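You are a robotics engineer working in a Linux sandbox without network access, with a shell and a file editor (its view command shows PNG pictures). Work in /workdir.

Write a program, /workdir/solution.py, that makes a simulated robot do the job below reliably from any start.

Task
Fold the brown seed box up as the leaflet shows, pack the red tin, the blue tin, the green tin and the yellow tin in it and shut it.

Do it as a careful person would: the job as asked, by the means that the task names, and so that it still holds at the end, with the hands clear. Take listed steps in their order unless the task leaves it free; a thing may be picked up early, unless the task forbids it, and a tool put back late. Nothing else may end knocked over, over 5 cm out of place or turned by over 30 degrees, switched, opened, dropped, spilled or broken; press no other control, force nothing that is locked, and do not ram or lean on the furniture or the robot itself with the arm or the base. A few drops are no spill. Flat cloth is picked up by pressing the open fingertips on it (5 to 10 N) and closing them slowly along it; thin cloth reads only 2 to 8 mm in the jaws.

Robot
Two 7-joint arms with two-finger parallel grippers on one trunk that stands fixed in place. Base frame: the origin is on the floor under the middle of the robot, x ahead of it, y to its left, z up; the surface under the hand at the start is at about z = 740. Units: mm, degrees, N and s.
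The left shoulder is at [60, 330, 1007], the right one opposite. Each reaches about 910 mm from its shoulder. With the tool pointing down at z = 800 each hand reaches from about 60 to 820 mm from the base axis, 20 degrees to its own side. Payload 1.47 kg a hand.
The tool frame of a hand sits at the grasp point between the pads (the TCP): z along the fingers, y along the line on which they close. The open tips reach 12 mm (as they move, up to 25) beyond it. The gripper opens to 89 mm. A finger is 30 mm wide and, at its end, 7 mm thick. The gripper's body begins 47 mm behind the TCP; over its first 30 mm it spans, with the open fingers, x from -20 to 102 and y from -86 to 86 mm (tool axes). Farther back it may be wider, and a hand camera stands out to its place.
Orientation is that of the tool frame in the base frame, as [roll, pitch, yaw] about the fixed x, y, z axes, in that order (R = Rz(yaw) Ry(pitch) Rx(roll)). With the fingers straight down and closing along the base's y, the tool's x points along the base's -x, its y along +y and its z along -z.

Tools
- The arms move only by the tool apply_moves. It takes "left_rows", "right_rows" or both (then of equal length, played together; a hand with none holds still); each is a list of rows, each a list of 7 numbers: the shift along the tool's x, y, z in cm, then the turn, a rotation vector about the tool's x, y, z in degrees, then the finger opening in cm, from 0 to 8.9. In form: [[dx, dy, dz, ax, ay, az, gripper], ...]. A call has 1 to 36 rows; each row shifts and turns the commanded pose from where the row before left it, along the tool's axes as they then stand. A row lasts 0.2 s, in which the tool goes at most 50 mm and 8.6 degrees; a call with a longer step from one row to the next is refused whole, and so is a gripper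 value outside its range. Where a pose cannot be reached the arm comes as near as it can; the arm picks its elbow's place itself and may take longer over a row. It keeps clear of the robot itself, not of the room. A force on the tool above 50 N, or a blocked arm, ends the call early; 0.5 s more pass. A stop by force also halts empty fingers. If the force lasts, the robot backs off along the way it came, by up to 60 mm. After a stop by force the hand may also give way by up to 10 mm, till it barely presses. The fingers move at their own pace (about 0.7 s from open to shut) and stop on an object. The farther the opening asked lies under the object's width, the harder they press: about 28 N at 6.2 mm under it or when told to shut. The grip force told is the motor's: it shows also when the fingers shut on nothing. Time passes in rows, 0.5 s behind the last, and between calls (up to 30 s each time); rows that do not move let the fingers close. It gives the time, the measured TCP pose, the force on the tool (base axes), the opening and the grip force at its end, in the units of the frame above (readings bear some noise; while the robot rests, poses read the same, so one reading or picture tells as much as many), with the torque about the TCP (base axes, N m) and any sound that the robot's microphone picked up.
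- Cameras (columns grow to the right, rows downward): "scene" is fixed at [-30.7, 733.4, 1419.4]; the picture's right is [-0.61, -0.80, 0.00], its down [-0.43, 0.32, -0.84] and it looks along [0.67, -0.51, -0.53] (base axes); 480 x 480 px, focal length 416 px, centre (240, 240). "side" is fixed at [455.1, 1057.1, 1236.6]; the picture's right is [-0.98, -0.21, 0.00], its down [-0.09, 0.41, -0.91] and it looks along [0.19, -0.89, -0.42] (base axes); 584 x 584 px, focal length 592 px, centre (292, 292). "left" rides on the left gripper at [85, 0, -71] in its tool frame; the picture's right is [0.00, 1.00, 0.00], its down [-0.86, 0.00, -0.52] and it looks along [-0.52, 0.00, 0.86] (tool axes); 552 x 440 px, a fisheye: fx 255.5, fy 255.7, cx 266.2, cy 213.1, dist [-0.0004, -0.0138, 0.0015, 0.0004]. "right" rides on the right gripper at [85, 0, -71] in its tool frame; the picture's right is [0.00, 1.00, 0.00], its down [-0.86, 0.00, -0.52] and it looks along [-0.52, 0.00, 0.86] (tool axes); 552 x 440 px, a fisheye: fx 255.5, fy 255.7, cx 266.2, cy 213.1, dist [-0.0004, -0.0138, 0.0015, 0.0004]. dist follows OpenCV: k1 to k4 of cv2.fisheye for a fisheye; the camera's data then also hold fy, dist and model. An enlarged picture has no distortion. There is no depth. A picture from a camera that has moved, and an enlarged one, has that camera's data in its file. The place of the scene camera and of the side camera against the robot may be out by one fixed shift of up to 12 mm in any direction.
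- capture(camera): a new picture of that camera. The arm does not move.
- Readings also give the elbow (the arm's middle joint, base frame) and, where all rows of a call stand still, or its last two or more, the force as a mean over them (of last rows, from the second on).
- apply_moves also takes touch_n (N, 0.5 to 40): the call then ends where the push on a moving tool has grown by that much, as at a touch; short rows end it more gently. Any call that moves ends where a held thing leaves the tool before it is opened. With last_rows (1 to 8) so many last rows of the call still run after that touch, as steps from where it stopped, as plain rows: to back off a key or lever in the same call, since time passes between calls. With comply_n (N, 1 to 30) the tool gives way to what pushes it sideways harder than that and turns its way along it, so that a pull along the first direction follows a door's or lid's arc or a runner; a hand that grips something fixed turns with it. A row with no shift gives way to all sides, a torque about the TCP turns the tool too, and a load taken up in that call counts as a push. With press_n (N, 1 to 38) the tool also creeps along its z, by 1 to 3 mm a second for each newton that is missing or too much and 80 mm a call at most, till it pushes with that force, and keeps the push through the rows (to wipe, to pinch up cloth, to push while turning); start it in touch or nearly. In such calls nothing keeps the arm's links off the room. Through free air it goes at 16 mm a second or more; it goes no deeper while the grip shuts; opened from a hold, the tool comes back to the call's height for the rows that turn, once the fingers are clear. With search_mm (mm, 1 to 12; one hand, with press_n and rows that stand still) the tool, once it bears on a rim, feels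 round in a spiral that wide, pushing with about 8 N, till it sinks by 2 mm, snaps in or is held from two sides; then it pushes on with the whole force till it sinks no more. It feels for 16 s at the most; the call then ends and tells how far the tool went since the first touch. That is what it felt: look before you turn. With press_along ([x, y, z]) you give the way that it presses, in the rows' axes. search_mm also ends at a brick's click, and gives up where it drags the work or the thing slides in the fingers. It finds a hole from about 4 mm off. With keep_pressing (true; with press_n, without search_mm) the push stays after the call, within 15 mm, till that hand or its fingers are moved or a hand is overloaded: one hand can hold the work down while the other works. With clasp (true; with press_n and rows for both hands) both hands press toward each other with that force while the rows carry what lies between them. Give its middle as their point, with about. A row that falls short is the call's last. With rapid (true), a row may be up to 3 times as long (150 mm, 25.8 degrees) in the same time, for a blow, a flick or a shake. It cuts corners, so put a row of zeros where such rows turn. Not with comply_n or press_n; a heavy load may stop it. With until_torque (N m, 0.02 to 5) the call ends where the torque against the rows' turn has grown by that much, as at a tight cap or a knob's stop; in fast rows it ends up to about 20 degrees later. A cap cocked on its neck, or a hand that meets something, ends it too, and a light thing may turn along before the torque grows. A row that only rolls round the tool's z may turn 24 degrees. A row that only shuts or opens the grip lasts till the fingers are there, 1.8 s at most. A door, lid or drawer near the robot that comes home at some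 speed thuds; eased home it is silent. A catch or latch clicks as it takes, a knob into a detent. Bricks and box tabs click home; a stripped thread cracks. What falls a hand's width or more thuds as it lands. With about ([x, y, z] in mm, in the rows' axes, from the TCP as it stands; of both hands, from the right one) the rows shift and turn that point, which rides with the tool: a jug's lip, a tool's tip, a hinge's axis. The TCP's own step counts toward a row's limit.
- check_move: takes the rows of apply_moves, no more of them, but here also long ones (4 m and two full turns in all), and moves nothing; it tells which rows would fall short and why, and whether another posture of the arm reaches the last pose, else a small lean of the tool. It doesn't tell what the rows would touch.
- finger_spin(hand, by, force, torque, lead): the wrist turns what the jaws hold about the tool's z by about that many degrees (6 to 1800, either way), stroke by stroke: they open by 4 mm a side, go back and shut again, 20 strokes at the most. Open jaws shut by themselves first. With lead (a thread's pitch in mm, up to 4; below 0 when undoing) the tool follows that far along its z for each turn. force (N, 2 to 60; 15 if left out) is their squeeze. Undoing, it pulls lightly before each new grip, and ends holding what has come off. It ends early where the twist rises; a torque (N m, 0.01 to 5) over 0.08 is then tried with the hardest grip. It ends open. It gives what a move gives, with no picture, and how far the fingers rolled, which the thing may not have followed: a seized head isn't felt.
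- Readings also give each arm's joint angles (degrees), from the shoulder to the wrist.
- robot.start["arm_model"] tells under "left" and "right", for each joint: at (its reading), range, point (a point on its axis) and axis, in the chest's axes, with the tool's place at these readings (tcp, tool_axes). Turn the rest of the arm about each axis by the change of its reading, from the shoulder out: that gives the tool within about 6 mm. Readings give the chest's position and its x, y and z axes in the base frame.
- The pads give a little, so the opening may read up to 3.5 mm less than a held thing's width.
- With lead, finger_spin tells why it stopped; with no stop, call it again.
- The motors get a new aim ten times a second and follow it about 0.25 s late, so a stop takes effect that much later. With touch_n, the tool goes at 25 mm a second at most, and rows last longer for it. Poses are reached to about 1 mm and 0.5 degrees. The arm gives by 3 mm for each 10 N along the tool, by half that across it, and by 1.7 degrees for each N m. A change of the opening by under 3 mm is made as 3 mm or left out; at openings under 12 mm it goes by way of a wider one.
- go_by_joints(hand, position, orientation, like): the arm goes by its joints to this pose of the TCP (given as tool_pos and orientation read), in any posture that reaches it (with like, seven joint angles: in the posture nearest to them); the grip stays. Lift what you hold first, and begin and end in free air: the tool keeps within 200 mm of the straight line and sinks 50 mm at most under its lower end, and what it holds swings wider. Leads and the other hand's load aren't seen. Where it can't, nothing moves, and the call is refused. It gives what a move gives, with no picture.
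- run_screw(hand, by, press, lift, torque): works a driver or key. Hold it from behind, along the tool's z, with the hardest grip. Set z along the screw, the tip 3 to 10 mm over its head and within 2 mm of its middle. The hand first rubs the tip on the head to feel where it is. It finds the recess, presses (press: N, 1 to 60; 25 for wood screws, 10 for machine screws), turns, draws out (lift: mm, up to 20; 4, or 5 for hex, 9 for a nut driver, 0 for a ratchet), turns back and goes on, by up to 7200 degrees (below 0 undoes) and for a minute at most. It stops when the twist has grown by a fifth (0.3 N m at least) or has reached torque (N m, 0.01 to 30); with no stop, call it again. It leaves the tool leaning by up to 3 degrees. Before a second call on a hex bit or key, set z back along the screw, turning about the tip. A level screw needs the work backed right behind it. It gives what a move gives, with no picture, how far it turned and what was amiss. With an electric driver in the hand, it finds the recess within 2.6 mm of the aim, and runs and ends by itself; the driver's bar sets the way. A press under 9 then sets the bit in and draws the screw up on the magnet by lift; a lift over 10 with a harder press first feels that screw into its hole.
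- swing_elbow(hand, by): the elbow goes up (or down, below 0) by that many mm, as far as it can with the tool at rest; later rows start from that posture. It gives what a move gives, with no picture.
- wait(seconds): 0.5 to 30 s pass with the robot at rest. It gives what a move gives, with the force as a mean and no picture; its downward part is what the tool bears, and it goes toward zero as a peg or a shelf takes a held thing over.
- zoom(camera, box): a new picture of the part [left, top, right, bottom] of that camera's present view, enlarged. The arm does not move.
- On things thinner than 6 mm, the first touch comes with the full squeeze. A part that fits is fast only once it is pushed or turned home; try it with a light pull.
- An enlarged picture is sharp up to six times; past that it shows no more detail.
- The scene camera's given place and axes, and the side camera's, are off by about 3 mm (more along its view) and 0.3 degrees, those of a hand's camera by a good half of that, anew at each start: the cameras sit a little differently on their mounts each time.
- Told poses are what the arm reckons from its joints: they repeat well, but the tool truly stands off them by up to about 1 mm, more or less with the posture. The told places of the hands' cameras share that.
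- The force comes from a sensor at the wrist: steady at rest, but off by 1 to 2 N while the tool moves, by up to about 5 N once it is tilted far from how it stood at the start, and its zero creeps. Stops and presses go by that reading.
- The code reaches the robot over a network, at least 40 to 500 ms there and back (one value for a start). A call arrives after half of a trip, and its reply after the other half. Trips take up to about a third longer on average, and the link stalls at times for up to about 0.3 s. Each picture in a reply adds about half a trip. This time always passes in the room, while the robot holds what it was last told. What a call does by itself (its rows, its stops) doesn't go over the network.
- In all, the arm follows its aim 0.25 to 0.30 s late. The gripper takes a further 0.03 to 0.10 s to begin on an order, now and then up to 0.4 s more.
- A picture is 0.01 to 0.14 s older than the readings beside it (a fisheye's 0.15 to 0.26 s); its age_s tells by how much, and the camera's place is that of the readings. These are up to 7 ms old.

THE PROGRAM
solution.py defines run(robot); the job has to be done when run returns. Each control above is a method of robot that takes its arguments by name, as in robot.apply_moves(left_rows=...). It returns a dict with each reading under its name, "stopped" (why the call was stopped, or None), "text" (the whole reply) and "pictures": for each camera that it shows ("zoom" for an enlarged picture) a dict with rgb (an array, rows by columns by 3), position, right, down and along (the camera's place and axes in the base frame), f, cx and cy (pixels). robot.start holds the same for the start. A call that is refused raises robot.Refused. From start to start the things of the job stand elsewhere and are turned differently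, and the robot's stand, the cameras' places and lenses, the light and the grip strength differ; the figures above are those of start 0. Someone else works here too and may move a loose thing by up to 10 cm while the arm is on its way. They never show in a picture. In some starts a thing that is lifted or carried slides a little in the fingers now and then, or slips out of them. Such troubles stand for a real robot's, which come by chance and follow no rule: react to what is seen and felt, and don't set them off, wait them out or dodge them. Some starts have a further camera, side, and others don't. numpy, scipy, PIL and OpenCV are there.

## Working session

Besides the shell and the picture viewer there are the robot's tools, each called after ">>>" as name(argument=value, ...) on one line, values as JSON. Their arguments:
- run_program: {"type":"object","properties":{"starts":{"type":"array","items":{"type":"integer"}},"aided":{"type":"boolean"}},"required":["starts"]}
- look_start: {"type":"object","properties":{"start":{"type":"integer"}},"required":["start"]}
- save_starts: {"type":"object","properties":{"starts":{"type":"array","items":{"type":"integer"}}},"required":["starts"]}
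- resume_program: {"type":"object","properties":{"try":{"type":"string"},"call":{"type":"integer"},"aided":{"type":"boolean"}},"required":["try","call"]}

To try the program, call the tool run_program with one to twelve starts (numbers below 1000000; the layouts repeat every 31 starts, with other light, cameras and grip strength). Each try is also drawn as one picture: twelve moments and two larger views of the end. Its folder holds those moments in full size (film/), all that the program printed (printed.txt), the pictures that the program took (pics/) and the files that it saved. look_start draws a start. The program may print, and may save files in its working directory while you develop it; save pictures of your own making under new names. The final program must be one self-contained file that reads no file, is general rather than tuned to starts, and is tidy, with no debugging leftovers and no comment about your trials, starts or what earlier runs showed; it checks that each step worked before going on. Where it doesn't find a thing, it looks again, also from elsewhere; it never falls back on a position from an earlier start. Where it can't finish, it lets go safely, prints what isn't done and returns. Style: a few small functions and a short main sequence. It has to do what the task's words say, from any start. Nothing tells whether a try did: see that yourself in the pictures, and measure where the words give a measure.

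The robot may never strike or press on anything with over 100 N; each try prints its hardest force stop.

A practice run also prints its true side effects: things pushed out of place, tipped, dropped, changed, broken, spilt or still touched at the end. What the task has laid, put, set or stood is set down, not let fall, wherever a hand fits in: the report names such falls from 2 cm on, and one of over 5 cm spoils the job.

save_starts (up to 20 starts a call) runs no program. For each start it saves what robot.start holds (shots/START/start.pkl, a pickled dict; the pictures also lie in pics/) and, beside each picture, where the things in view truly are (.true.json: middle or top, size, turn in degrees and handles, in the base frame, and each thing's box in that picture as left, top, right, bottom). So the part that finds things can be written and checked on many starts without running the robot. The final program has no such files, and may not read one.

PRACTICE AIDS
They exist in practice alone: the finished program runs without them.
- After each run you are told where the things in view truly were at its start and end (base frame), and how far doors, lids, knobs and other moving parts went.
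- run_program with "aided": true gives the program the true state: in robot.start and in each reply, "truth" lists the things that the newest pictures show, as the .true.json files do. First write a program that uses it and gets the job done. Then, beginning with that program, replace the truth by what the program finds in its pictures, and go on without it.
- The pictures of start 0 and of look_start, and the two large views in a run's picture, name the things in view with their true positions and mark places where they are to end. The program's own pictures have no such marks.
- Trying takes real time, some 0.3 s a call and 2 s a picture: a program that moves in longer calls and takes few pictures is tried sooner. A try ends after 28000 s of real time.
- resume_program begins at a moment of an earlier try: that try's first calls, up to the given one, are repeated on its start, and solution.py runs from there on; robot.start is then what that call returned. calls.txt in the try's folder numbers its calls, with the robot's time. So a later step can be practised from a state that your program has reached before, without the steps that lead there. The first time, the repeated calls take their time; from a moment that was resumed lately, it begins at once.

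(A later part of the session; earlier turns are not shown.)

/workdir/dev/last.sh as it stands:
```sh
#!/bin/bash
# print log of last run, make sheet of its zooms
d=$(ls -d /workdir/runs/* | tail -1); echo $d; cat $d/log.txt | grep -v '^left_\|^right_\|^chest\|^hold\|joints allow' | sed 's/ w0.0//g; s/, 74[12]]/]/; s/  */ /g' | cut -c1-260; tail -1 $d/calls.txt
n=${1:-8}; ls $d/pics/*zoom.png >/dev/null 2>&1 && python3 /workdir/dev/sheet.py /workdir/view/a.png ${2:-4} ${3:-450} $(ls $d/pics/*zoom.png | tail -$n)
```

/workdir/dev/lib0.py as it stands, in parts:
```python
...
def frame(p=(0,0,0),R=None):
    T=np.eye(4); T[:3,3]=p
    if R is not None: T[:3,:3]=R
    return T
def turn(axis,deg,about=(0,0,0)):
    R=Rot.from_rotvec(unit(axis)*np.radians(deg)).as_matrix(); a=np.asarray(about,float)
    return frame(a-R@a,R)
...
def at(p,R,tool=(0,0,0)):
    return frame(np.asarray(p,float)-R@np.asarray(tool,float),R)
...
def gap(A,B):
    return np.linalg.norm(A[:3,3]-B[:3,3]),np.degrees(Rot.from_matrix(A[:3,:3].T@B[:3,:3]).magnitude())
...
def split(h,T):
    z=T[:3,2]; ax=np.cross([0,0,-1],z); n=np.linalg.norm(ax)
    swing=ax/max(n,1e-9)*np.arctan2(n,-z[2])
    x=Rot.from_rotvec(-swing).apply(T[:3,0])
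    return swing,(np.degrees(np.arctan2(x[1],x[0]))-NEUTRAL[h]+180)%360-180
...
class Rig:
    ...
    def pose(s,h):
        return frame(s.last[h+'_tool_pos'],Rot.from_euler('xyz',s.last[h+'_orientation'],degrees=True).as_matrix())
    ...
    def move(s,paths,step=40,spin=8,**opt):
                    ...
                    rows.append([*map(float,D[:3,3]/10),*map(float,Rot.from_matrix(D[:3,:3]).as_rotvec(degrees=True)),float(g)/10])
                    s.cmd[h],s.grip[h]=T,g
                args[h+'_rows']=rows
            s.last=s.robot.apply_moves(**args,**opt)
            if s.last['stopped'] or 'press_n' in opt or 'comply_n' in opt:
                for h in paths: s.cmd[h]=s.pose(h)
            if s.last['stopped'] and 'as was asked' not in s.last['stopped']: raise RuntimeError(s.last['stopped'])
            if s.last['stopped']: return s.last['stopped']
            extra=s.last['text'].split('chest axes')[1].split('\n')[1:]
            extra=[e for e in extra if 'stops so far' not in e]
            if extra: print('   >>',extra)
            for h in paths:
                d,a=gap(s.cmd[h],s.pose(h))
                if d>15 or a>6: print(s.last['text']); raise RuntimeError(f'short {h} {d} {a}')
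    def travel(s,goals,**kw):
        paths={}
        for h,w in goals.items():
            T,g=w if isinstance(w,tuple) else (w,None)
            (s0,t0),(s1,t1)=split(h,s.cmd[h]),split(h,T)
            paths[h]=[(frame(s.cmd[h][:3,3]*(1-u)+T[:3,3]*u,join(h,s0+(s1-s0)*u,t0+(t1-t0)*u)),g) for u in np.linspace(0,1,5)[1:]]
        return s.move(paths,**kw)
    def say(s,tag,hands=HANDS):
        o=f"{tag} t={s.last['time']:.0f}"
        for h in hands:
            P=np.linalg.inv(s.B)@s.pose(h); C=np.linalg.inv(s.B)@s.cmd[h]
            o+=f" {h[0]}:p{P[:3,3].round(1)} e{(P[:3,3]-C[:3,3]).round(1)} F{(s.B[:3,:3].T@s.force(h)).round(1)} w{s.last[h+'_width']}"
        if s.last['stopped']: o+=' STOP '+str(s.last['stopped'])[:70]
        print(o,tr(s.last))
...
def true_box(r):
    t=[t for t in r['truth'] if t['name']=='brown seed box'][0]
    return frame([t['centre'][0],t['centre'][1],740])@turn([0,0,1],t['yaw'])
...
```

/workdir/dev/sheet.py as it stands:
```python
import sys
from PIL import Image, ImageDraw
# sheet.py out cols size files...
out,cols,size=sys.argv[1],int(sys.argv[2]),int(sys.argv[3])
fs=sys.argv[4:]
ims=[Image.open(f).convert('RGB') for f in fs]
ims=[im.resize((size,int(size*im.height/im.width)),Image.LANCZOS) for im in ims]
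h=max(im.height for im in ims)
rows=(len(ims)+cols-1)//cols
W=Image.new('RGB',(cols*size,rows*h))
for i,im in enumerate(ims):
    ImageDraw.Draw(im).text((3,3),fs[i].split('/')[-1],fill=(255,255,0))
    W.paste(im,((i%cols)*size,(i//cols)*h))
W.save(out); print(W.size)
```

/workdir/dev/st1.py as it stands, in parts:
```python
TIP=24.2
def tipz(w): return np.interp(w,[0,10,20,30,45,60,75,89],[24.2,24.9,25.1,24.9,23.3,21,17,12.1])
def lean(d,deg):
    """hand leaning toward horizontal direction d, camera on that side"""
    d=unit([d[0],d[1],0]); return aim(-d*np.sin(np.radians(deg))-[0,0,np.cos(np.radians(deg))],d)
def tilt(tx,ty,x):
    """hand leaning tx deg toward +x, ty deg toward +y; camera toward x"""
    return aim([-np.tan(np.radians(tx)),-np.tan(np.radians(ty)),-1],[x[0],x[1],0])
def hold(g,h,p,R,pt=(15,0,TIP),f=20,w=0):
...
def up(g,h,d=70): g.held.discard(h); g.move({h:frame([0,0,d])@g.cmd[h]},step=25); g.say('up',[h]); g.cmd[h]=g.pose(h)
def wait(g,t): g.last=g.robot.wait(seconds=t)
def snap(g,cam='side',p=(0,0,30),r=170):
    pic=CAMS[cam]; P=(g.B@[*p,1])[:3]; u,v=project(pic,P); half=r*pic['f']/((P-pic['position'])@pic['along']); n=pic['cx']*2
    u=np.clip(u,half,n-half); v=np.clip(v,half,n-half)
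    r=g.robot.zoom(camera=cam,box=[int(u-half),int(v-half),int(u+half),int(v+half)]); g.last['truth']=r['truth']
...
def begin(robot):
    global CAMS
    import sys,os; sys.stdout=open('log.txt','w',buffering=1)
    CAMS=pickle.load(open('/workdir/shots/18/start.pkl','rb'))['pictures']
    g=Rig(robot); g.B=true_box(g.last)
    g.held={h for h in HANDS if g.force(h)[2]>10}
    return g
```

View /workdir/view/a.png

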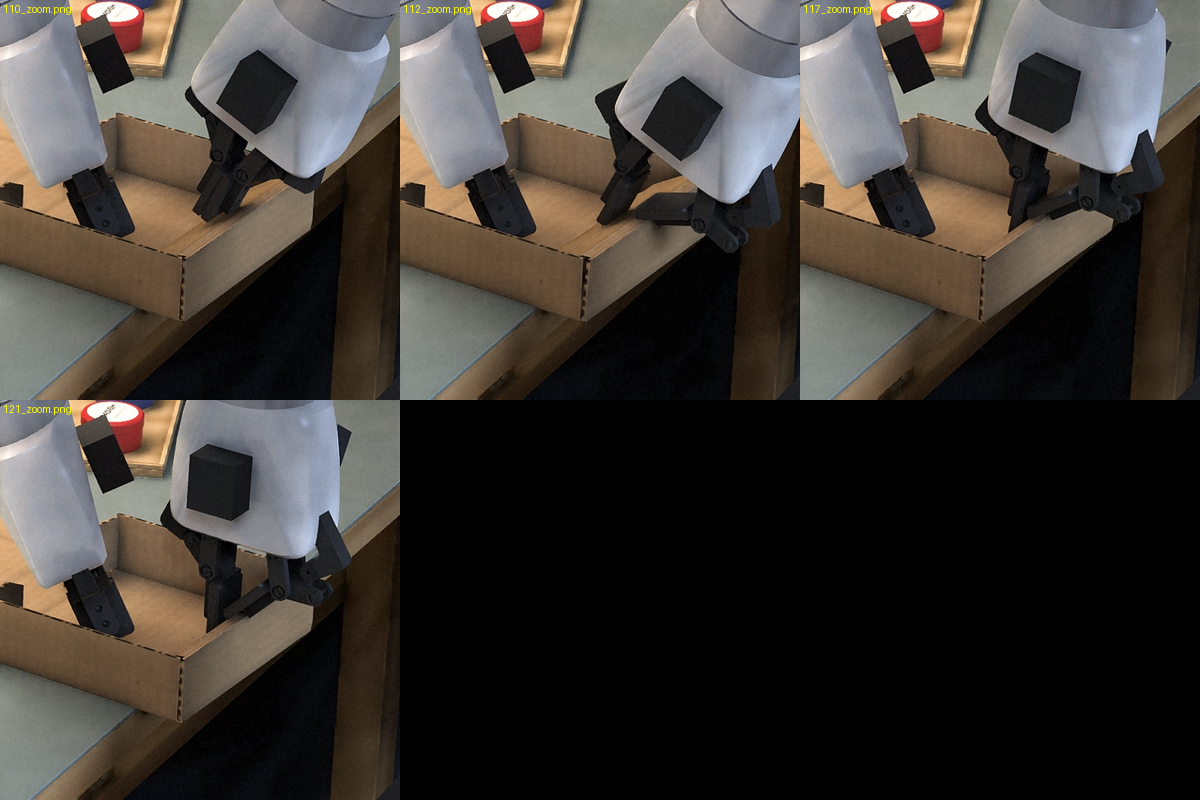

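```bash
cd /workdir; cat > dev/e1.py <<'E'
def run(robot):
    g=begin(robot); h='right'; B=g.B; g.held={'left'}
    def P(y,z,w=0,lam=25): return (B@at([0,y-76.5,z],tilt(0,-lam,[1,0]),[0,-w/2,tipz(w)]),w)
    g.move({h:[P(8,78,w) for w in range(12,49,6)]}); g.say('open',[h])
    for y,z in [(15,72),(22,64),(27,56),(30,48),(31,41),(31,34)]:
        g.move({h:P(y,z,48)},step=5); g.say(f'over{y},{z}',[h])
    snap(g,p=(0,-40,30),r=130)
    for f in range(30,91,15):
        c,s=np.cos(np.radians(f)),np.sin(np.radians(f)); lam=min(25,35*(1-f/90)); y=7+27*c+1.5*s
        g.move({h:[P(y-2*c,44.5-32*s+1.5*c,(y+1.5)/np.cos(np.radians(lam)),lam)]*2},step=5); g.say(f'f{f}',[h])
        if f==60: snap(g,p=(0,-40,30),r=130)
    g.move({h:[(None,3)]*3}); g.say('squeeze',[h]); snap(g,p=(0,-40,30),r=130)
    g.move({h:[(None,35)]*3}); g.say('open',[h]); snap(g,p=(0,-40,30),r=130)
E
cat dev/lib0.py dev/st1.py dev/e1.py > solution.py
```

```text
(no output)
```

>>> resume_program(try="027_start18", call=75, aided=true)

```text
start 18: the program ran to its end; ended at 212 s after 18 calls; force stops 0; side effects: swap box is still touched; swap box inner is still touched; picture: runs/028_start18/film.png
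truly, at the start (base frame, mm): brown seed box middle [543.0, 171.0, 741.0], turned -94.0 degrees; tin middle [543.0, -95.0, 758.0], turned -81.0 degrees; brown seed box inside top [545.0, 171.0, 743.0], turned -94.0 degrees; tin middle [573.0, -174.0, 758.0], turned -72.0 degrees; tin middle [622.0, -66.0, 758.0], turned -63.0 degrees; tin middle [651.0, -144.0, 758.0], turned -54.0 degrees; tin board middle [597.0, -120.0, 745.0], turned -69.0 degrees; brown seed box wall top middle [420.0, 180.0, 741.0], turned to -0.0 degrees (shut 90.0, open 0.0); brown seed box front wall middle [445.0, 179.0, 741.0], turned to -0.0 degrees (shut 90.0, open 0.0); brown seed box inner wall middle [396.0, 182.0, 741.0], turned to 0.0 degrees (shut 90.0, open 0.0); brown seed box left front ear middle [451.0, 281.0, 741.0], turned to -0.0 degrees (shut 90.0, open 0.0); brown seed box right front ear middle [435.0, 76.0, 741.0], turned to -0.0 degrees (shut 90.0, open 0.0); brown seed box left side middle [551.0, 274.0, 741.0], turned to 0.0 degrees (shut 90.0, open 0.0); brown seed box right side middle [535.0, 68.0, 741.0], turned to 0.0 degrees (shut 90.0, open 0.0); brown seed box back wall middle [641.0, 163.0, 741.0], turned to -0.0 degrees (shut 90.0, open 0.0); brown seed box left back ear middle [648.0, 266.0, 741.0], turned to 0.0 degrees (shut 90.0, open 0.0)
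truly, at the end (base frame, mm): brown seed box middle [376.0, 177.0, 741.0], turned -94.0 degrees; tin middle [543.0, -95.0, 758.0], turned -81.0 degrees; brown seed box inside top [377.0, 177.0, 743.0], turned -94.0 degrees; tin middle [573.0, -174.0, 758.0], turned -72.0 degrees; tin middle [622.0, -66.0, 758.0], turned -63.0 degrees; tin middle [651.0, -144.0, 758.0], turned -54.0 degrees; brown seed box wall top middle [301.0, 183.0, 784.0], turned to 92.9 degrees (shut 90.0, open 0.0); brown seed box inner wall middle [317.0, 182.0, 767.0], turned to 51.8 degrees (shut 90.0, open 0.0); brown seed box front wall middle [299.0, 183.0, 763.0], turned to 87.9 degrees (shut 90.0, open 0.0); brown seed box right front ear middle [299.0, 128.0, 763.0], turned to 89.5 degrees (shut 90.0, open 0.0); brown seed box left front ear middle [306.0, 237.0, 763.0], turned to 89.5 degrees (shut 90.0, open 0.0); brown seed box left side middle [382.0, 259.0, 763.0], turned to 90.1 degrees (shut 90.0, open 0.0); brown seed box left back ear middle [455.0, 229.0, 763.0], turned to 85.0 degrees (shut 90.0, open 0.0); brown seed box back wall middle [474.0, 170.0, 741.0], turned to 0.0 degrees (shut 90.0, open 0.0); brown seed box right back ear middle [449.0, 114.0, 763.0], turned to 78.3 degrees (shut 90.0, open 0.0); brown seed box right side middle [370.0, 96.0, 763.0], turned to 90.0 degrees (shut 90.0, open 0.0)
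truly, parts that move: brown seed box wall top turns from 90 (shut) to 0 (open) degrees: -0 at the start, -0 to 97.7 on the way, 92.9 at the end; brown seed box front wall turns from 90 (shut) to 0 (open) degrees: -0 at the start, -0 to 92.5 on the way, 87.9 at the end; brown seed box inner wall turns from 90 (shut) to 0 (open) degrees: 0 at the start, 0 to 62.2 on the way, 51.8 at the end; brown seed box left front ear turns from 90 (shut) to 0 (open) degrees: -0 at the start, -0 to 104.4 on the way, 89.5 at the end; brown seed box right front ear turns from 90 (shut) to 0 (open) degrees: -0 at the start, -0 to 104.3 on the way, 89.5 at the end; brown seed box left side turns from 90 (shut) to 0 (open) degrees: 0 at the start, 0 to 90.1 on the way, 90.1 at the end; brown seed box right side turns from 90 (shut) to 0 (open) degrees: 0 at the start, 0 to 90 on the way, 90 at the end; brown seed box back wall turns from 90 (shut) to 0 (open) degrees: -0 at the start, -0 to -0 on the way, 0 at the end
```

```bash
cd /workdir; dev/last.sh 4 4 400 | sed 's/[LR]BE=[-0-9]* *//g'
```

```text
/workdir/runs/028_start18
open t=191 r:p[ 0.6 -99.2 88.7] e[0.6 0.7 0.1] F[ 0.5 -0.8 2. ] w47.9 box[376, 178],-94,0 IW=17 WT=33 LS=81 FW=77 RFE=87 LFE=87 RS=81
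over15,72 t=193 r:p[ -0.2 -92.9 83.2] e[-0.2 -0. 0.6] F[ 0.1 -0.9 3. ] w47.9 box[376, 177],-94,0 IW=19 WT=39 FW=80 LS=81 LFE=87 RFE=87 RS=81
over22,64 t=194 r:p[ 0.7 -85.8 75. ] e[0.7 0.1 0.4] F[ 0.2 -0.5 3.9] w48.3 box[376, 177],-94,0 WT=46 IW=23 FW=83 LS=81 RFE=88 LFE=88 RS=81
over27,56 t=196 r:p[ 0.2 -79.5 67.5] e[0.2 1.4 0.9] F[ 0.7 -0.1 4.8] w48.3 box[376, 177],-94,0 WT=52 IW=27 FW=86 LS=82 RFE=91 LFE=91 RS=82
over30,48 t=197 r:p[ 0.6 -77. 59.8] e[0.6 0.9 1.2] F[0.2 0.1 5.3] w48.3 box[376, 177],-94,0 WT=62 IW=30 FW=87 LS=83 RFE=93 LFE=93 RS=83
over31,41 t=198 r:p[ 0.6 -74.8 52.9] e[0.6 2.1 1.3] F[0.5 0.1 5.3] w48.3 box[376, 177],-94,0 WT=71 IW=30 FW=89 LS=86 RFE=94 LFE=94 RS=86
over31,34 t=199 r:p[ 0.5 -76. 45.5] e[0.5 0.9 0.9] F[0.7 0.5 4.6] w48.3 box[376, 177],-94,0 WT=83 FW=89 IW=30 RFE=93 LFE=93 LS=88 RS=88
f30 t=201 r:p[ 0.5 -72.1 45.1] e[0.5 0.9 0. ] F[ 0.9 -0.4 4.4] w36.0 box[376, 177],-94,0 WT=94 IW=28 FW=87 RFE=90 LFE=89 LS=89 RS=89
f45 t=202 r:p[ 0.5 -72.9 43. ] e[ 0.5 -0.4 0.8] F[ 1.6 -1.8 6.1] w27.9 box[376, 177],-94,0 WT=98 FW=88 IW=41 RFE=90 LFE=90 LS=90 RS=90
f60 t=204 r:p[ 0.4 -72.6 41.4] e[ 0.4 -0.1 1.8] F[ 1.1 -1.9 6.7] w23.1 box[376, 177],-94,0 WT=98 FW=88 IW=53 LFE=90 RFE=90 LS=90 RS=90
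f75 t=206 r:p[ 0.1 -71.8 41. ] e[0.1 0.8 3. ] F[ 0.3 -0.7 7. ] w20.1 box[376, 177],-94,0 WT=97 IW=61 FW=88 LFE=90 RFE=90 LS=90 RS=90
f90 t=207 r:p[ 0.1 -69.8 41.9] e[0.1 3.2 4.5] F[2.6 1.4 8.9] w20.1 box[376, 177],-94,0 WT=97 IW=61 FW=88 LFE=90 RFE=90 LS=90 RS=90
squeeze t=209 r:p[ 0.1 -70. 41.9] e[0.1 3. 4.5] F[2.1 1.4 9. ] w20.1 box[376, 177],-94,0 WT=96 IW=62 FW=88 LFE=90 RFE=90 LS=90 RS=90
open t=211 r:p[ 0.2 -70.2 42.6] e[0.2 2.8 5.2] F[0.7 1.2 2. ] w34.7 box[376, 177],-94,0 WT=93 IW=52 FW=88 RFE=90 LFE=90 LS=90 RS=90
93 211.5 s zoom
(1600, 400)
```

View /workdir/view/a.png

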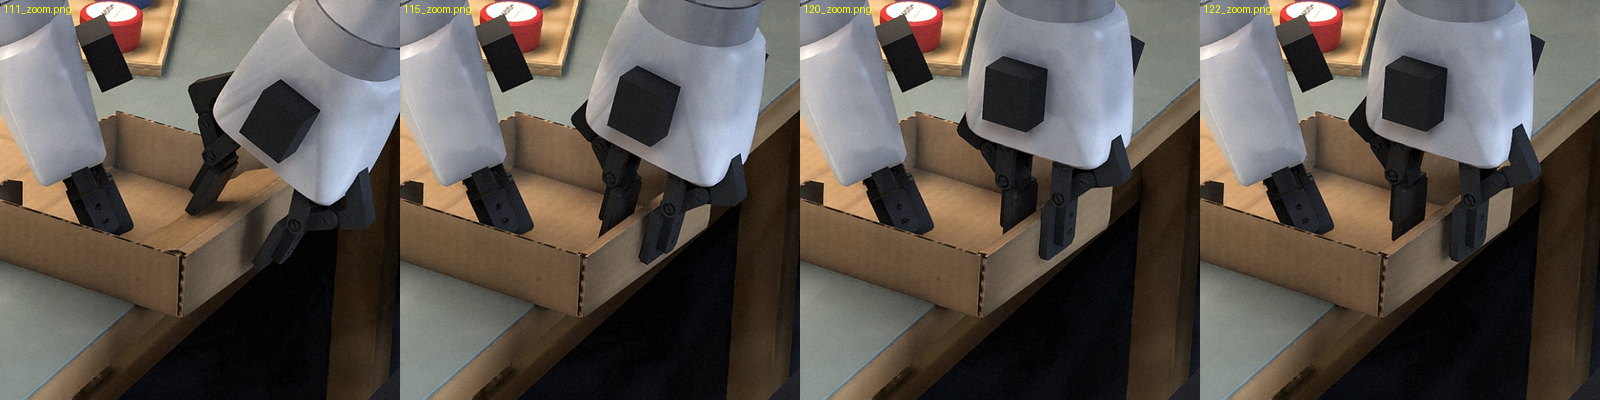

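```bash
cd /workdir; sed -n '84,93p' runs/028*/calls.txt | tr '\n' ';'; cat > dev/e1.py <<'E'
def run(robot):
    g=begin(robot); h='right'; B=g.B; g.held={'left'}
    for i in range(5):
        g.move({h:[(frame([0,0,2])@g.cmd[h],3),None,None]}); g.say(f'lift{i}',[h])
        if g.last['right_width']<12: break
    g.move({h:[(None,3)]*3}); g.say('squeeze',[h]); snap(g,p=(0,-40,30),r=130)
    g.move({h:[(None,35)]*3}); g.say('open',[h]); snap(g,p=(0,-40,30),r=130)
E
cat dev/lib0.py dev/st1.py dev/e1.py > solution.py
```

```text
84 201.0 s apply_moves;85 202.4 s apply_moves;86 203.6 s apply_moves;87 203.9 s zoom;88 205.9 s apply_moves;89 207.2 s apply_moves;90 208.7 s apply_moves;91 209.0 s zoom;92 211.2 s apply_moves;93 211.5 s zoom;
```

>>> resume_program(try="028_start18", call=90, aided=true)

```text
start 18: the program ran to its end; ended at 221 s after 9 calls; force stops 0; side effects: swap box is still touched; picture: runs/029_start18/film.png
truly, at the start (base frame, mm): brown seed box middle [543.0, 171.0, 741.0], turned -94.0 degrees; tin middle [543.0, -95.0, 758.0], turned -81.0 degrees; brown seed box inside top [545.0, 171.0, 743.0], turned -94.0 degrees; tin middle [573.0, -174.0, 758.0], turned -72.0 degrees; tin middle [622.0, -66.0, 758.0], turned -63.0 degrees; tin middle [651.0, -144.0, 758.0], turned -54.0 degrees; tin board middle [597.0, -120.0, 745.0], turned -69.0 degrees; brown seed box wall top middle [420.0, 180.0, 741.0], turned to -0.0 degrees (shut 90.0, open 0.0); brown seed box front wall middle [445.0, 179.0, 741.0], turned to -0.0 degrees (shut 90.0, open 0.0); brown seed box inner wall middle [396.0, 182.0, 741.0], turned to 0.0 degrees (shut 90.0, open 0.0); brown seed box left front ear middle [451.0, 281.0, 741.0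], turned to -0.0 degrees (shut 90.0, open 0.0); brown seed box right front ear middle [435.0, 76.0, 741.0], turned to -0.0 degrees (shut 90.0, open 0.0); brown seed box left side middle [551.0, 274.0, 741.0], turned to 0.0 degrees (shut 90.0, open 0.0); brown seed box right side middle [535.0, 68.0, 741.0], turned to 0.0 degrees (shut 90.0, open 0.0); brown seed box back wall middle [641.0, 163.0, 741.0], turned to -0.0 degrees (shut 90.0, open 0.0); brown seed box left back ear middle [648.0, 266.0, 741.0], turned to 0.0 degrees (shut 90.0, open 0.0)
truly, at the end (base frame, mm): brown seed box middle [375.0, 177.0, 741.0], turned -94.0 degrees; tin middle [543.0, -95.0, 758.0], turned -81.0 degrees; brown seed box inside top [377.0, 177.0, 743.0], turned -94.0 degrees; tin middle [573.0, -174.0, 758.0], turned -72.0 degrees; tin middle [622.0, -66.0, 758.0], turned -63.0 degrees; tin middle [651.0, -144.0, 758.0], turned -54.0 degrees; brown seed box wall top middle [302.0, 182.0, 785.0], turned to 77.5 degrees (shut 90.0, open 0.0); brown seed box inner wall middle [306.0, 182.0, 765.0], turned to 101.4 degrees (shut 90.0, open 0.0); brown seed box front wall middle [299.0, 182.0, 763.0], turned to 89.5 degrees (shut 90.0, open 0.0); brown seed box left front ear middle [306.0, 236.0, 763.0], turned to 89.6 degrees (shut 90.0, open 0.0); brown seed box right front ear middle [298.0, 128.0, 763.0], turned to 89.6 degrees (shut 90.0, open 0.0); brown seed box left side middle [381.0, 258.0, 763.0], turned to 90.1 degrees (shut 90.0, open 0.0); brown seed box left back ear middle [455.0, 228.0, 763.0], turned to 85.0 degrees (shut 90.0, open 0.0); brown seed box back wall middle [473.0, 170.0, 742.0], turned to 0.0 degrees (shut 90.0, open 0.0); brown seed box right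 back ear middle [449.0, 114.0, 763.0], turned to 78.3 degrees (shut 90.0, open 0.0); brown seed box right side middle [369.0, 96.0, 763.0], turned to 90.0 degrees (shut 90.0, open 0.0)
truly, parts that move: brown seed box wall top turns from 90 (shut) to 0 (open) degrees: -0 at the start, -0 to 97.7 on the way, 77.5 at the end; brown seed box front wall turns from 90 (shut) to 0 (open) degrees: -0 at the start, -0 to 92.5 on the way, 89.5 at the end; brown seed box inner wall turns from 90 (shut) to 0 (open) degrees: 0 at the start, 0 to 109.2 on the way, 101.4 at the end; brown seed box left front ear turns from 90 (shut) to 0 (open) degrees: -0 at the start, -0 to 104.4 on the way, 89.6 at the end; brown seed box right front ear turns from 90 (shut) to 0 (open) degrees: -0 at the start, -0 to 104.3 on the way, 89.6 at the end; brown seed box left side turns from 90 (shut) to 0 (open) degrees: 0 at the start, 0 to 90.1 on the way, 90.1 at the end; brown seed box right side turns from 90 (shut) to 0 (open) degrees: 0 at the start, 0 to 90 on the way, 90 at the end; brown seed box back wall turns from 90 (shut) to 0 (open) degrees: -0 at the start, -0 to 0.6 on the way, 0 at the end
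```

```bash
cd /workdir; dev/last.sh 4 4 400 | sed 's/[LR]BE=[-0-9]* *//g'
```

```text
/workdir/runs/029_start18
lift0 t=210 r:p[ -1.1 -70.3 42. ] e[-0.1 -0.1 -2. ] F[0.2 2.2 5.2] w20.1 box[376, 177],-94,0 WT=96 IW=63 FW=88 LFE=90 RFE=90 LS=90 RS=90
lift1 t=212 r:p[ -1. -70.4 42. ] e[ 0. -0.2 -4. ] F[0. 2.2 2.2] w19.7 box[376, 177],-94,0 WT=95 IW=64 FW=88 LFE=90 RFE=90 LS=90 RS=90
lift2 t=213 r:p[ -0.8 -70.7 42.1] e[ 0.2 -0.5 -5.9] F[-1.7 3.7 0.1] w19.7 box[376, 177],-94,0 WT=94 IW=65 FW=88 LFE=90 RFE=90 LS=90 RS=90
lift3 t=214 r:p[ -0.1 -72. 42.3] e[ 0.9 -1.7 -7.7] F[-1.4 2.5 0. ] w17.7 box[375, 177],-94,0 WT=86 IW=77 FW=88 LFE=90 RFE=90 LS=90 RS=90
lift4 t=216 r:p[ -0.1 -72.6 44.4] e[ 0.9 -2.3 -7.6] F[ 1.1 0.9 -2.5] w16.0 box[375, 177],-94,1 WT=80 IW=86 FW=88 LFE=90 RFE=90 LS=90 BW=1 RS=90
squeeze t=218 r:p[ -0.6 -74.8 44.2] e[ 0.4 -4.6 -7.8] F[ 1.3 -2.6 -2.8] w9.2 box[375, 177],-94,0 WT=71 IW=109 FW=90 LFE=90 RFE=90 LS=90 RS=90
open t=220 r:p[ -0.5 -74.8 44.6] e[ 0.5 -4.6 -7.4] F[-0.3 -0. 0.1] w34.3 box[375, 177],-94,0 WT=77 IW=102 FW=90 LFE=90 RFE=90 LS=90 RS=90
99 220.9 s zoom
(1600, 400)
```

```bash
cd /workdir
python3 - <<'E'
s=open('dev/lib0.py').read()
s=s.replace("""            extra=s.last['text'].split('chest axes')[1].split('\\n')[1:]
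            extra=[e for e in extra if 'stops so far' not in e]
""","""            extra=[e[:150] for e in s.last['text'].split('\\n') if not e.startswith(('time','left_','right_','chest')) and 'stops so far' not in e and 'joints allow' not in e]
""")
open('dev/lib0.py','w').write(s)
E
cat >> dev/st1.py <<'E'
def sync(g,h):
    d,a=gap(g.cmd[h],g.pose(h))
    if d>1.5 or a>1: print('   sync',h,round(d,1),round(a,1)); g.cmd[h]=g.pose(h)
def carry(g,h,sx,goal,cam,y=30):
    B=g.B; G=at([sx*81.5,y,10],tilt(0,0,cam),[0,0,TIP]); U=frame([0,0,55])
    g.travel({h:(U@B@G,30)}); sync(g,h)
    g.move({h:[B@G,(None,0),None,None]},step=15); g.say('grip',[h])
    C=frame([0,110,0]); Ci=np.linalg.inv(C); a0=np.degrees(np.arctan2(B[1,0],B[0,0])); a1=goal[2]
    E=frame([goal[0],goal[1],740])@turn([0,0,1],a1); p0,p1=(B@C)[:3,3],(E@C)[:3,3]
    g.move({h:[U@frame(p0+(p1-p0)*u)@turn([0,0,1],a0+(a1-a0)*u)@Ci@G for u in np.linspace(0,1,13)]},step=15); g.say('carried',[h]); snap(g,r=260)
    g.move({h:[E@G,None]},step=10); g.say('down',[h])
    g.move({h:[(None,30),None,U@E@G]},step=20); g.say('left',[h]); g.B=true_box(g.last)
def wing(g,h,sx,top=180):
    B=g.B; pt=[-15,0,TIP]
    def P(th,back=0,y=236):
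        R=lean([sx,0],np.interp(th,[110,160],[25,0]))
        a=np.radians(th); u=np.array([sx*np.cos(a),0,np.sin(a)]); n=np.array([sx*np.sin(a),0,-np.cos(a)])
        p=np.array([sx*77,y,1.5])+n*(1.5+back)+(u*33.3+9*R[:,2] if th<65 else u*25)
        return B@at(p,R,pt)
    out=B@frame([sx*14,0,0])@np.linalg.inv(B)@P(0)
    g.travel({h:(frame([0,0,80])@out,0)}); sync(g,h)
    g.move({h:out},step=25)
    g.move({h:[P(t) for t in np.arange(0,85,7)]+[P(60,3),P(60,3,210)]+[P(t,0,210) for t in np.arange(70,151,8)]},step=20); g.say('wing',[h])
    for t in range(160,top+1,10): g.move({h:P(t,0,210)}); g.say(f'wing{t}',[h])
    wait(g,10); g.say('wing',[h])
    g.move({h:[P(t,0,210) for t in np.arange(150,70,-15)]+[P(75,10,210)]}); g.say('free',[h])
E
cat > dev/e1.py <<'E'
def run(robot):
    g=begin(robot); h='right'; B=g.B; g.held={'left'}
    up(g,h,45); R=tilt(0,0,[1,0])
    g.move({h:[(None,0),None,B@at([0,-73,50],R,[0,0,TIP])]})
    for z in (43,39,35): g.move({h:B@at([0,-73,z],R,[0,0,TIP])},step=3); g.say(f'press{z}',[h])
    up(g,h,60); up(g,'left',75); g.B=true_box(g.last)
    g.travel({'right':at([380,-200,900],lean([0,-1],20))})
    carry(g,'left',1,(340+215,180,90),[0,1])
    snap(g,p=(0,110,0),r=260)
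    hold(g,'right',[-15,190],lean([-1,0],25))
    wing(g,'left',1); up(g,'left',40); up(g,'right',60)
    g.travel({'right':g.B@at([-135,236,70],lean([-1,0],25),[0,0,TIP])})
    hold(g,'left',[15,170],lean([.6,-.8],30))
    wing(g,'right',-1); up(g,'right',40)
    snap(g,p=(0,110,0),r=260)
E
cat dev/lib0.py dev/st1.py dev/e1.py > solution.py
```

```text
(no output)
```

```bash
cd /workdir; sed -i 's/(340+215,180,90),\[0,1\]/(340+215,180,90),[0,-1]/' dev/e1.py; cat dev/lib0.py dev/st1.py dev/e1.py > solution.py
```

```text
(no output)
```

>>> resume_program(try="029_start18", call=99, aided=true)

```text
start 18: the program crashed; ended at 230 s after 6 calls; force stops 0; side effects: swap box is still touched; picture: runs/030_start18/film.png
truly, at the start (base frame, mm): brown seed box middle [543.0, 171.0, 741.0], turned -94.0 degrees; tin middle [543.0, -95.0, 758.0], turned -81.0 degrees; brown seed box inside top [545.0, 171.0, 743.0], turned -94.0 degrees; tin middle [573.0, -174.0, 758.0], turned -72.0 degrees; tin middle [622.0, -66.0, 758.0], turned -63.0 degrees; tin middle [651.0, -144.0, 758.0], turned -54.0 degrees; tin board middle [597.0, -120.0, 745.0], turned -69.0 degrees; brown seed box wall top middle [420.0, 180.0, 741.0], turned to -0.0 degrees (shut 90.0, open 0.0); brown seed box front wall middle [445.0, 179.0, 741.0], turned to -0.0 degrees (shut 90.0, open 0.0); brown seed box inner wall middle [396.0, 182.0, 741.0], turned to 0.0 degrees (shut 90.0, open 0.0); brown seed box left front ear middle [451.0, 281.0, 741.0], turned to -0.0 degrees (shut 90.0, open 0.0); brown seed box right front ear middle [435.0, 76.0, 741.0], turned to -0.0 degrees (shut 90.0, open 0.0); brown seed box left side middle [551.0, 274.0, 741.0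], turned to 0.0 degrees (shut 90.0, open 0.0); brown seed box right side middle [535.0, 68.0, 741.0], turned to 0.0 degrees (shut 90.0, open 0.0); brown seed box back wall middle [641.0, 163.0, 741.0], turned to -0.0 degrees (shut 90.0, open 0.0); brown seed box left back ear middle [648.0, 266.0, 741.0], turned to 0.0 degrees (shut 90.0, open 0.0)
truly, at the end (base frame, mm): brown seed box middle [375.0, 177.0, 741.0], turned -94.0 degrees; tin middle [543.0, -95.0, 758.0], turned -81.0 degrees; brown seed box inside top [377.0, 177.0, 743.0], turned -94.0 degrees; tin middle [573.0, -174.0, 758.0], turned -72.0 degrees; tin middle [622.0, -66.0, 758.0], turned -63.0 degrees; tin middle [651.0, -144.0, 758.0], turned -54.0 degrees; brown seed box wall top middle [302.0, 183.0, 785.0], turned to 88.3 degrees (shut 90.0, open 0.0); brown seed box left side middle [381.0, 258.0, 763.0], turned to 90.1 degrees (shut 90.0, open 0.0); brown seed box left back ear middle [455.0, 228.0, 763.0], turned to 85.0 degrees (shut 90.0, open 0.0); brown seed box inner wall middle [306.0, 182.0, 764.0], turned to 90.7 degrees (shut 90.0, open 0.0); brown seed box front wall middle [299.0, 183.0, 763.0], turned to 89.3 degrees (shut 90.0, open 0.0); brown seed box left front ear middle [306.0, 237.0, 763.0], turned to 89.5 degrees (shut 90.0, open 0.0); brown seed box back wall middle [473.0, 170.0, 741.0], turned to 0.0 degrees (shut 90.0, open 0.0); brown seed box right back ear middle [449.0, 114.0, 763.0], turned to 78.3 degrees (shut 90.0, open 0.0); brown seed box right side middle [369.0, 96.0, 763.0], turned to 90.0 degrees (shut 90.0, open 0.0); brown seed box lid middle [566.0, 163.0, 741.0], turned to -0.0 degrees (shut 90.0, open 0.0)
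truly, parts that move: brown seed box wall top turns from 90 (shut) to 0 (open) degrees: -0 at the start, -0 to 96.2 on the way, 88.3 at the end; brown seed box front wall turns from 90 (shut) to 0 (open) degrees: -0 at the start, -0 to 90.6 on the way, 89.3 at the end; brown seed box inner wall turns from 90 (shut) to 0 (open) degrees: 0 at the start, 0 to 109.2 on the way, 90.7 at the end; brown seed box left front ear turns from 90 (shut) to 0 (open) degrees: -0 at the start, -0 to 90.1 on the way, 89.5 at the end; brown seed box right front ear turns from 90 (shut) to 0 (open) degrees: -0 at the start, -0 to 90.1 on the way, 89.5 at the end; brown seed box left side turns from 90 (shut) to 0 (open) degrees: 0 at the start, 0 to 90.1 on the way, 90.1 at the end; brown seed box right side turns from 90 (shut) to 0 (open) degrees: 0 at the start, 0 to 90 on the way, 90 at the end; brown seed box back wall turns from 90 (shut) to 0 (open) degrees: -0 at the start, -0 to 0.6 on the way, 0 at the end
Traceback (most recent call last):
  File "solution.py", line 214, in run
    up(g,h,60); up(g,'left',75); g.B=true_box(g.last)
    ~~^^^^^^^^
  File "solution.py", line 120, in up
    def up(g,h,d=70): g.held.discard(h); g.move({h:frame([0,0,d])@g.cmd[h]},step=25); g.say('up',[h]); g.cmd[h]=g.pose(h)
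                                         ~~~~~~^^^^^^^^^^^^^^^^^^^^^^^^^^^^^^^^^^^^^
  File "solution.py", line 69, in move
    if d>15 or a>6: print(s.last['text']); raise RuntimeError(f'short {h} {d} {a}')
                                           ^^^^^^^^^^^^^^^^^^^^^^^^^^^^^^^^^^^^^^^^
RuntimeError: short right 31.2032562496729 0.17315466812086344
```

```bash
cd /workdir; dev/last.sh 4 4 400 | sed 's/[LR][BF]E=[-0-9]* *//g; s/[LR]S=90 *//g'
```

```text
/workdir/runs/030_start18
 >> ['right hand out of reach, approached as far as the arm can: row 2 (row 2: the arm would meet the other arm; short by 4.0 mm and 0.0 degrees)']
up t=222 r:p[ -0.9 -72.2 87.6] e[-0.3 1.8 -2. ] F[-0.2 -0.1 -0.1] w34.3 box[375, 177],-94,0 WT=78 IW=101 FW=90 
 >> ['heard: click, click']
press43 t=226 r:p[ -0.4 -72.4 70.9] e[-0.4 0.6 3.7] F[ 1.9 -0.9 6.7] box[375, 177],-94,0 WT=81 IW=98 FW=90 
press39 t=227 r:p[ -0.4 -71.6 70.4] e[-0.4 1.4 7.2] F[ 4.1 -1.3 12.2] box[375, 177],-94,0 WT=82 IW=97 FW=91 
press35 t=228 r:p[ -0.6 -71.5 69.9] e[-0.6 1.5 10.7] F[ 7.5 -3.1 19.2] box[375, 177],-94,0 WT=88 IW=91 FW=91 
 >> ['right hand out of reach, approached as far as the arm can: row 2 (row 2: the arm would meet the other arm; short by 11.0 mm and 0.0 degrees)']
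time: 229.5
right hand out of reach, approached as far as the arm can: row 2 (row 2: the arm would meet the other arm; short by 11.0 mm and 0.0 degrees)
105 229.5 s apply_moves
(1600, 400)
```

```bash
cd /workdir
python3 - <<'E'
s=open('dev/e1.py').read()
a=s.index("    up(g,h,45)"); b=s.index("    carry(")
s=s[:a]+"""    up(g,h,30); g.travel({'right':at([380,-200,900],lean([0,-1],20))}); up(g,'left',75); g.B=true_box(g.last)
"""+s[b:]
open('dev/e1.py','w').write(s)
E
cat dev/lib0.py dev/st1.py dev/e1.py > solution.py
```

```text
(no output)
```

>>> resume_program(try="030_start18", call=104, aided=true)

```text
start 18: the program crashed; ended at 262 s after 12 calls; force stops 0; side effects: none; picture: runs/031_start18/film.png
truly, at the start (base frame, mm): brown seed box middle [543.0, 171.0, 741.0], turned -94.0 degrees; tin middle [543.0, -95.0, 758.0], turned -81.0 degrees; brown seed box inside top [545.0, 171.0, 743.0], turned -94.0 degrees; tin middle [573.0, -174.0, 758.0], turned -72.0 degrees; tin middle [622.0, -66.0, 758.0], turned -63.0 degrees; tin middle [651.0, -144.0, 758.0], turned -54.0 degrees; tin board middle [597.0, -120.0, 745.0], turned -69.0 degrees; brown seed box wall top middle [420.0, 180.0, 741.0], turned to -0.0 degrees (shut 90.0, open 0.0); brown seed box front wall middle [445.0, 179.0, 741.0], turned to -0.0 degrees (shut 90.0, open 0.0); brown seed box inner wall middle [396.0, 182.0, 741.0], turned to 0.0 degrees (shut 90.0, open 0.0); brown seed box left front ear middle [451.0, 281.0, 741.0], turned to -0.0 degrees (shut 90.0, open 0.0); brown seed box right front ear middle [435.0, 76.0, 741.0], turned to -0.0 degrees (shut 90.0, open 0.0); brown seed box left side middle [551.0, 274.0, 741.0], turned to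 0.0 degrees (shut 90.0, open 0.0); brown seed box right side middle [535.0, 68.0, 741.0], turned to 0.0 degrees (shut 90.0, open 0.0); brown seed box back wall middle [641.0, 163.0, 741.0], turned to -0.0 degrees (shut 90.0, open 0.0); brown seed box left back ear middle [648.0, 266.0, 741.0], turned to 0.0 degrees (shut 90.0, open 0.0)
truly, at the end (base frame, mm): brown seed box middle [556.0, 180.0, 741.0], turned 90.0 degrees; tin middle [543.0, -95.0, 758.0], turned -81.0 degrees; brown seed box inside top [554.0, 180.0, 743.0], turned 90.0 degrees; tin middle [573.0, -174.0, 758.0], turned -72.0 degrees; tin middle [622.0, -66.0, 758.0], turned -63.0 degrees; tin middle [651.0, -144.0, 758.0], turned -54.0 degrees; brown seed box right side middle [555.0, 262.0, 763.0], turned to 90.0 degrees (shut 90.0, open 0.0); brown seed box right back ear middle [477.0, 238.0, 763.0], turned to 78.3 degrees (shut 90.0, open 0.0); brown seed box lid middle [364.0, 180.0, 742.0], turned to -0.1 degrees (shut 90.0, open 0.0); brown seed box left lid wing middle [362.0, 86.0, 742.0], turned to 0.0 degrees (shut 90.0, open 0.0); brown seed box lid flap middle [276.0, 179.0, 741.0], turned to 0.0 degrees (shut 90.0, open 0.0); brown seed box back wall middle [457.0, 180.0, 742.0], turned to 0.1 degrees (shut 90.0, open 0.0); brown seed box right lid wing middle [361.0, 273.0, 742.0], turned to 0.1 degrees (shut 90.0, open 0.0); brown seed box left back ear middle [480.0, 123.0, 763.0], turned to 84.7 degrees (shut 90.0, open 0.0); brown seed box wall top middle [629.0, 181.0, 785.0], turned to 88.3 degrees (shut 90.0, open 0.0); brown seed box inner wall middle [625.0, 181.0, 764.0], turned to 90.7 degrees (shut 90.0, open 0.0)
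truly, parts that move: brown seed box wall top turns from 90 (shut) to 0 (open) degrees: -0 at the start, -0 to 88.4 on the way, 88.3 at the end; brown seed box front wall turns from 90 (shut) to 0 (open) degrees: -0 at the start, -0 to 90.6 on the way, 89.3 at the end; brown seed box inner wall turns from 90 (shut) to 0 (open) degrees: 0 at the start, 0 to 101.5 on the way, 90.7 at the end; brown seed box left front ear turns from 90 (shut) to 0 (open) degrees: -0 at the start, -0 to -0 on the way, -0 at the end; brown seed box right front ear turns from 90 (shut) to 0 (open) degrees: -0 at the start, -0 to 90.1 on the way, 89.5 at the end; brown seed box left side turns from 90 (shut) to 0 (open) degrees: 0 at the start, 0 to 90.1 on the way, 90.1 at the end; brown seed box right side turns from 90 (shut) to 0 (open) degrees: 0 at the start, 0 to 90 on the way, 90 at the end; brown seed box back wall turns from 90 (shut) to 0 (open) degrees: -0 at the start, -0.9 to 0.1 on the way, 0.1 at the end
Traceback (most recent call last):
  File "solution.py", line 214, in run
    hold(g,'right',[-15,190],lean([-1,0],25))
    ~~~~^^^^^^^^^^^^^^^^^^^^^^^^^^^^^^^^^^^^^
  File "solution.py", line 114, in hold
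    g.move({h:[B@at([p[0],p[1],12],R,pt),None,None]},step=25); F0=g.force(h)
    ~~~~~~^^^^^^^^^^^^^^^^^^^^^^^^^^^^^^^^^^^^^^^^^^^^^^^^^^^
  File "solution.py", line 69, in move
    if d>15 or a>6: print(s.last['text']); raise RuntimeError(f'short {h} {d} {a}')
                                           ^^^^^^^^^^^^^^^^^^^^^^^^^^^^^^^^^^^^^^^^
RuntimeError: short right 50.170915951313965 0.22360677504513377
```

```bash
cd /workdir; dev/last.sh 4 4 400 | sed 's/[LR][BF]E=[-0-9]* *//g; s/\(FW\|WT\|IW\|[LR]S\)=\(8[89]\|9[01]\) *//g'
```

```text
/workdir/runs/031_start18
up t=230 r:p[ 0.6 -72.7 88. ] e[ 1.2 -1.3 -12. ] F[-0.2 -0. 0. ] box[375, 177],-94,0 
up t=234 l:p[-25.5 18.2 99.2] e[ 0.2 -3.1 -6.6] F[ 0.2 0.1 -0.1] box[374, 177],-94,0 
grip t=244 l:p[81.5 30. 34.3] e[ 0. -0. 0.1] F[ 0.1 -0.3 0.3] w2.7 box[374, 177],-94,0 
carried t=251 l:p[-94.4 144.8 88. ] e[ 0.4 0. -1.2] F[-0. 0.1 -0.5] w2.7 box[555, 179, 795],90,1 BW=-1 
down t=254 l:p[-95.2 145.1 34.4] e[-0.3 0.4 0.2] F[-0.2 -0.4 2.4] w2.7 box[556, 180],90,0 
left t=257 l:p[-95.3 144.1 88.4] e[-0.5 -0.6 -0.8] F[0.1 0.1 0.3] w29.9 box[556, 180],90,0 
 >> ['right hand out of reach, approached as far as the arm can: row 1 (row 1: joint 1, 7 at its end (1 is at the shoulder); short by 11.0 mm and 0.0 degree']
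time: 261.6
right hand out of reach, approached as far as the arm can: row 1 (row 1: joint 1, 7 at its end (1 is at the shoulder); short by 11.0 mm and 0.0 degrees)
116 261.6 s apply_moves
(1600, 400)
```

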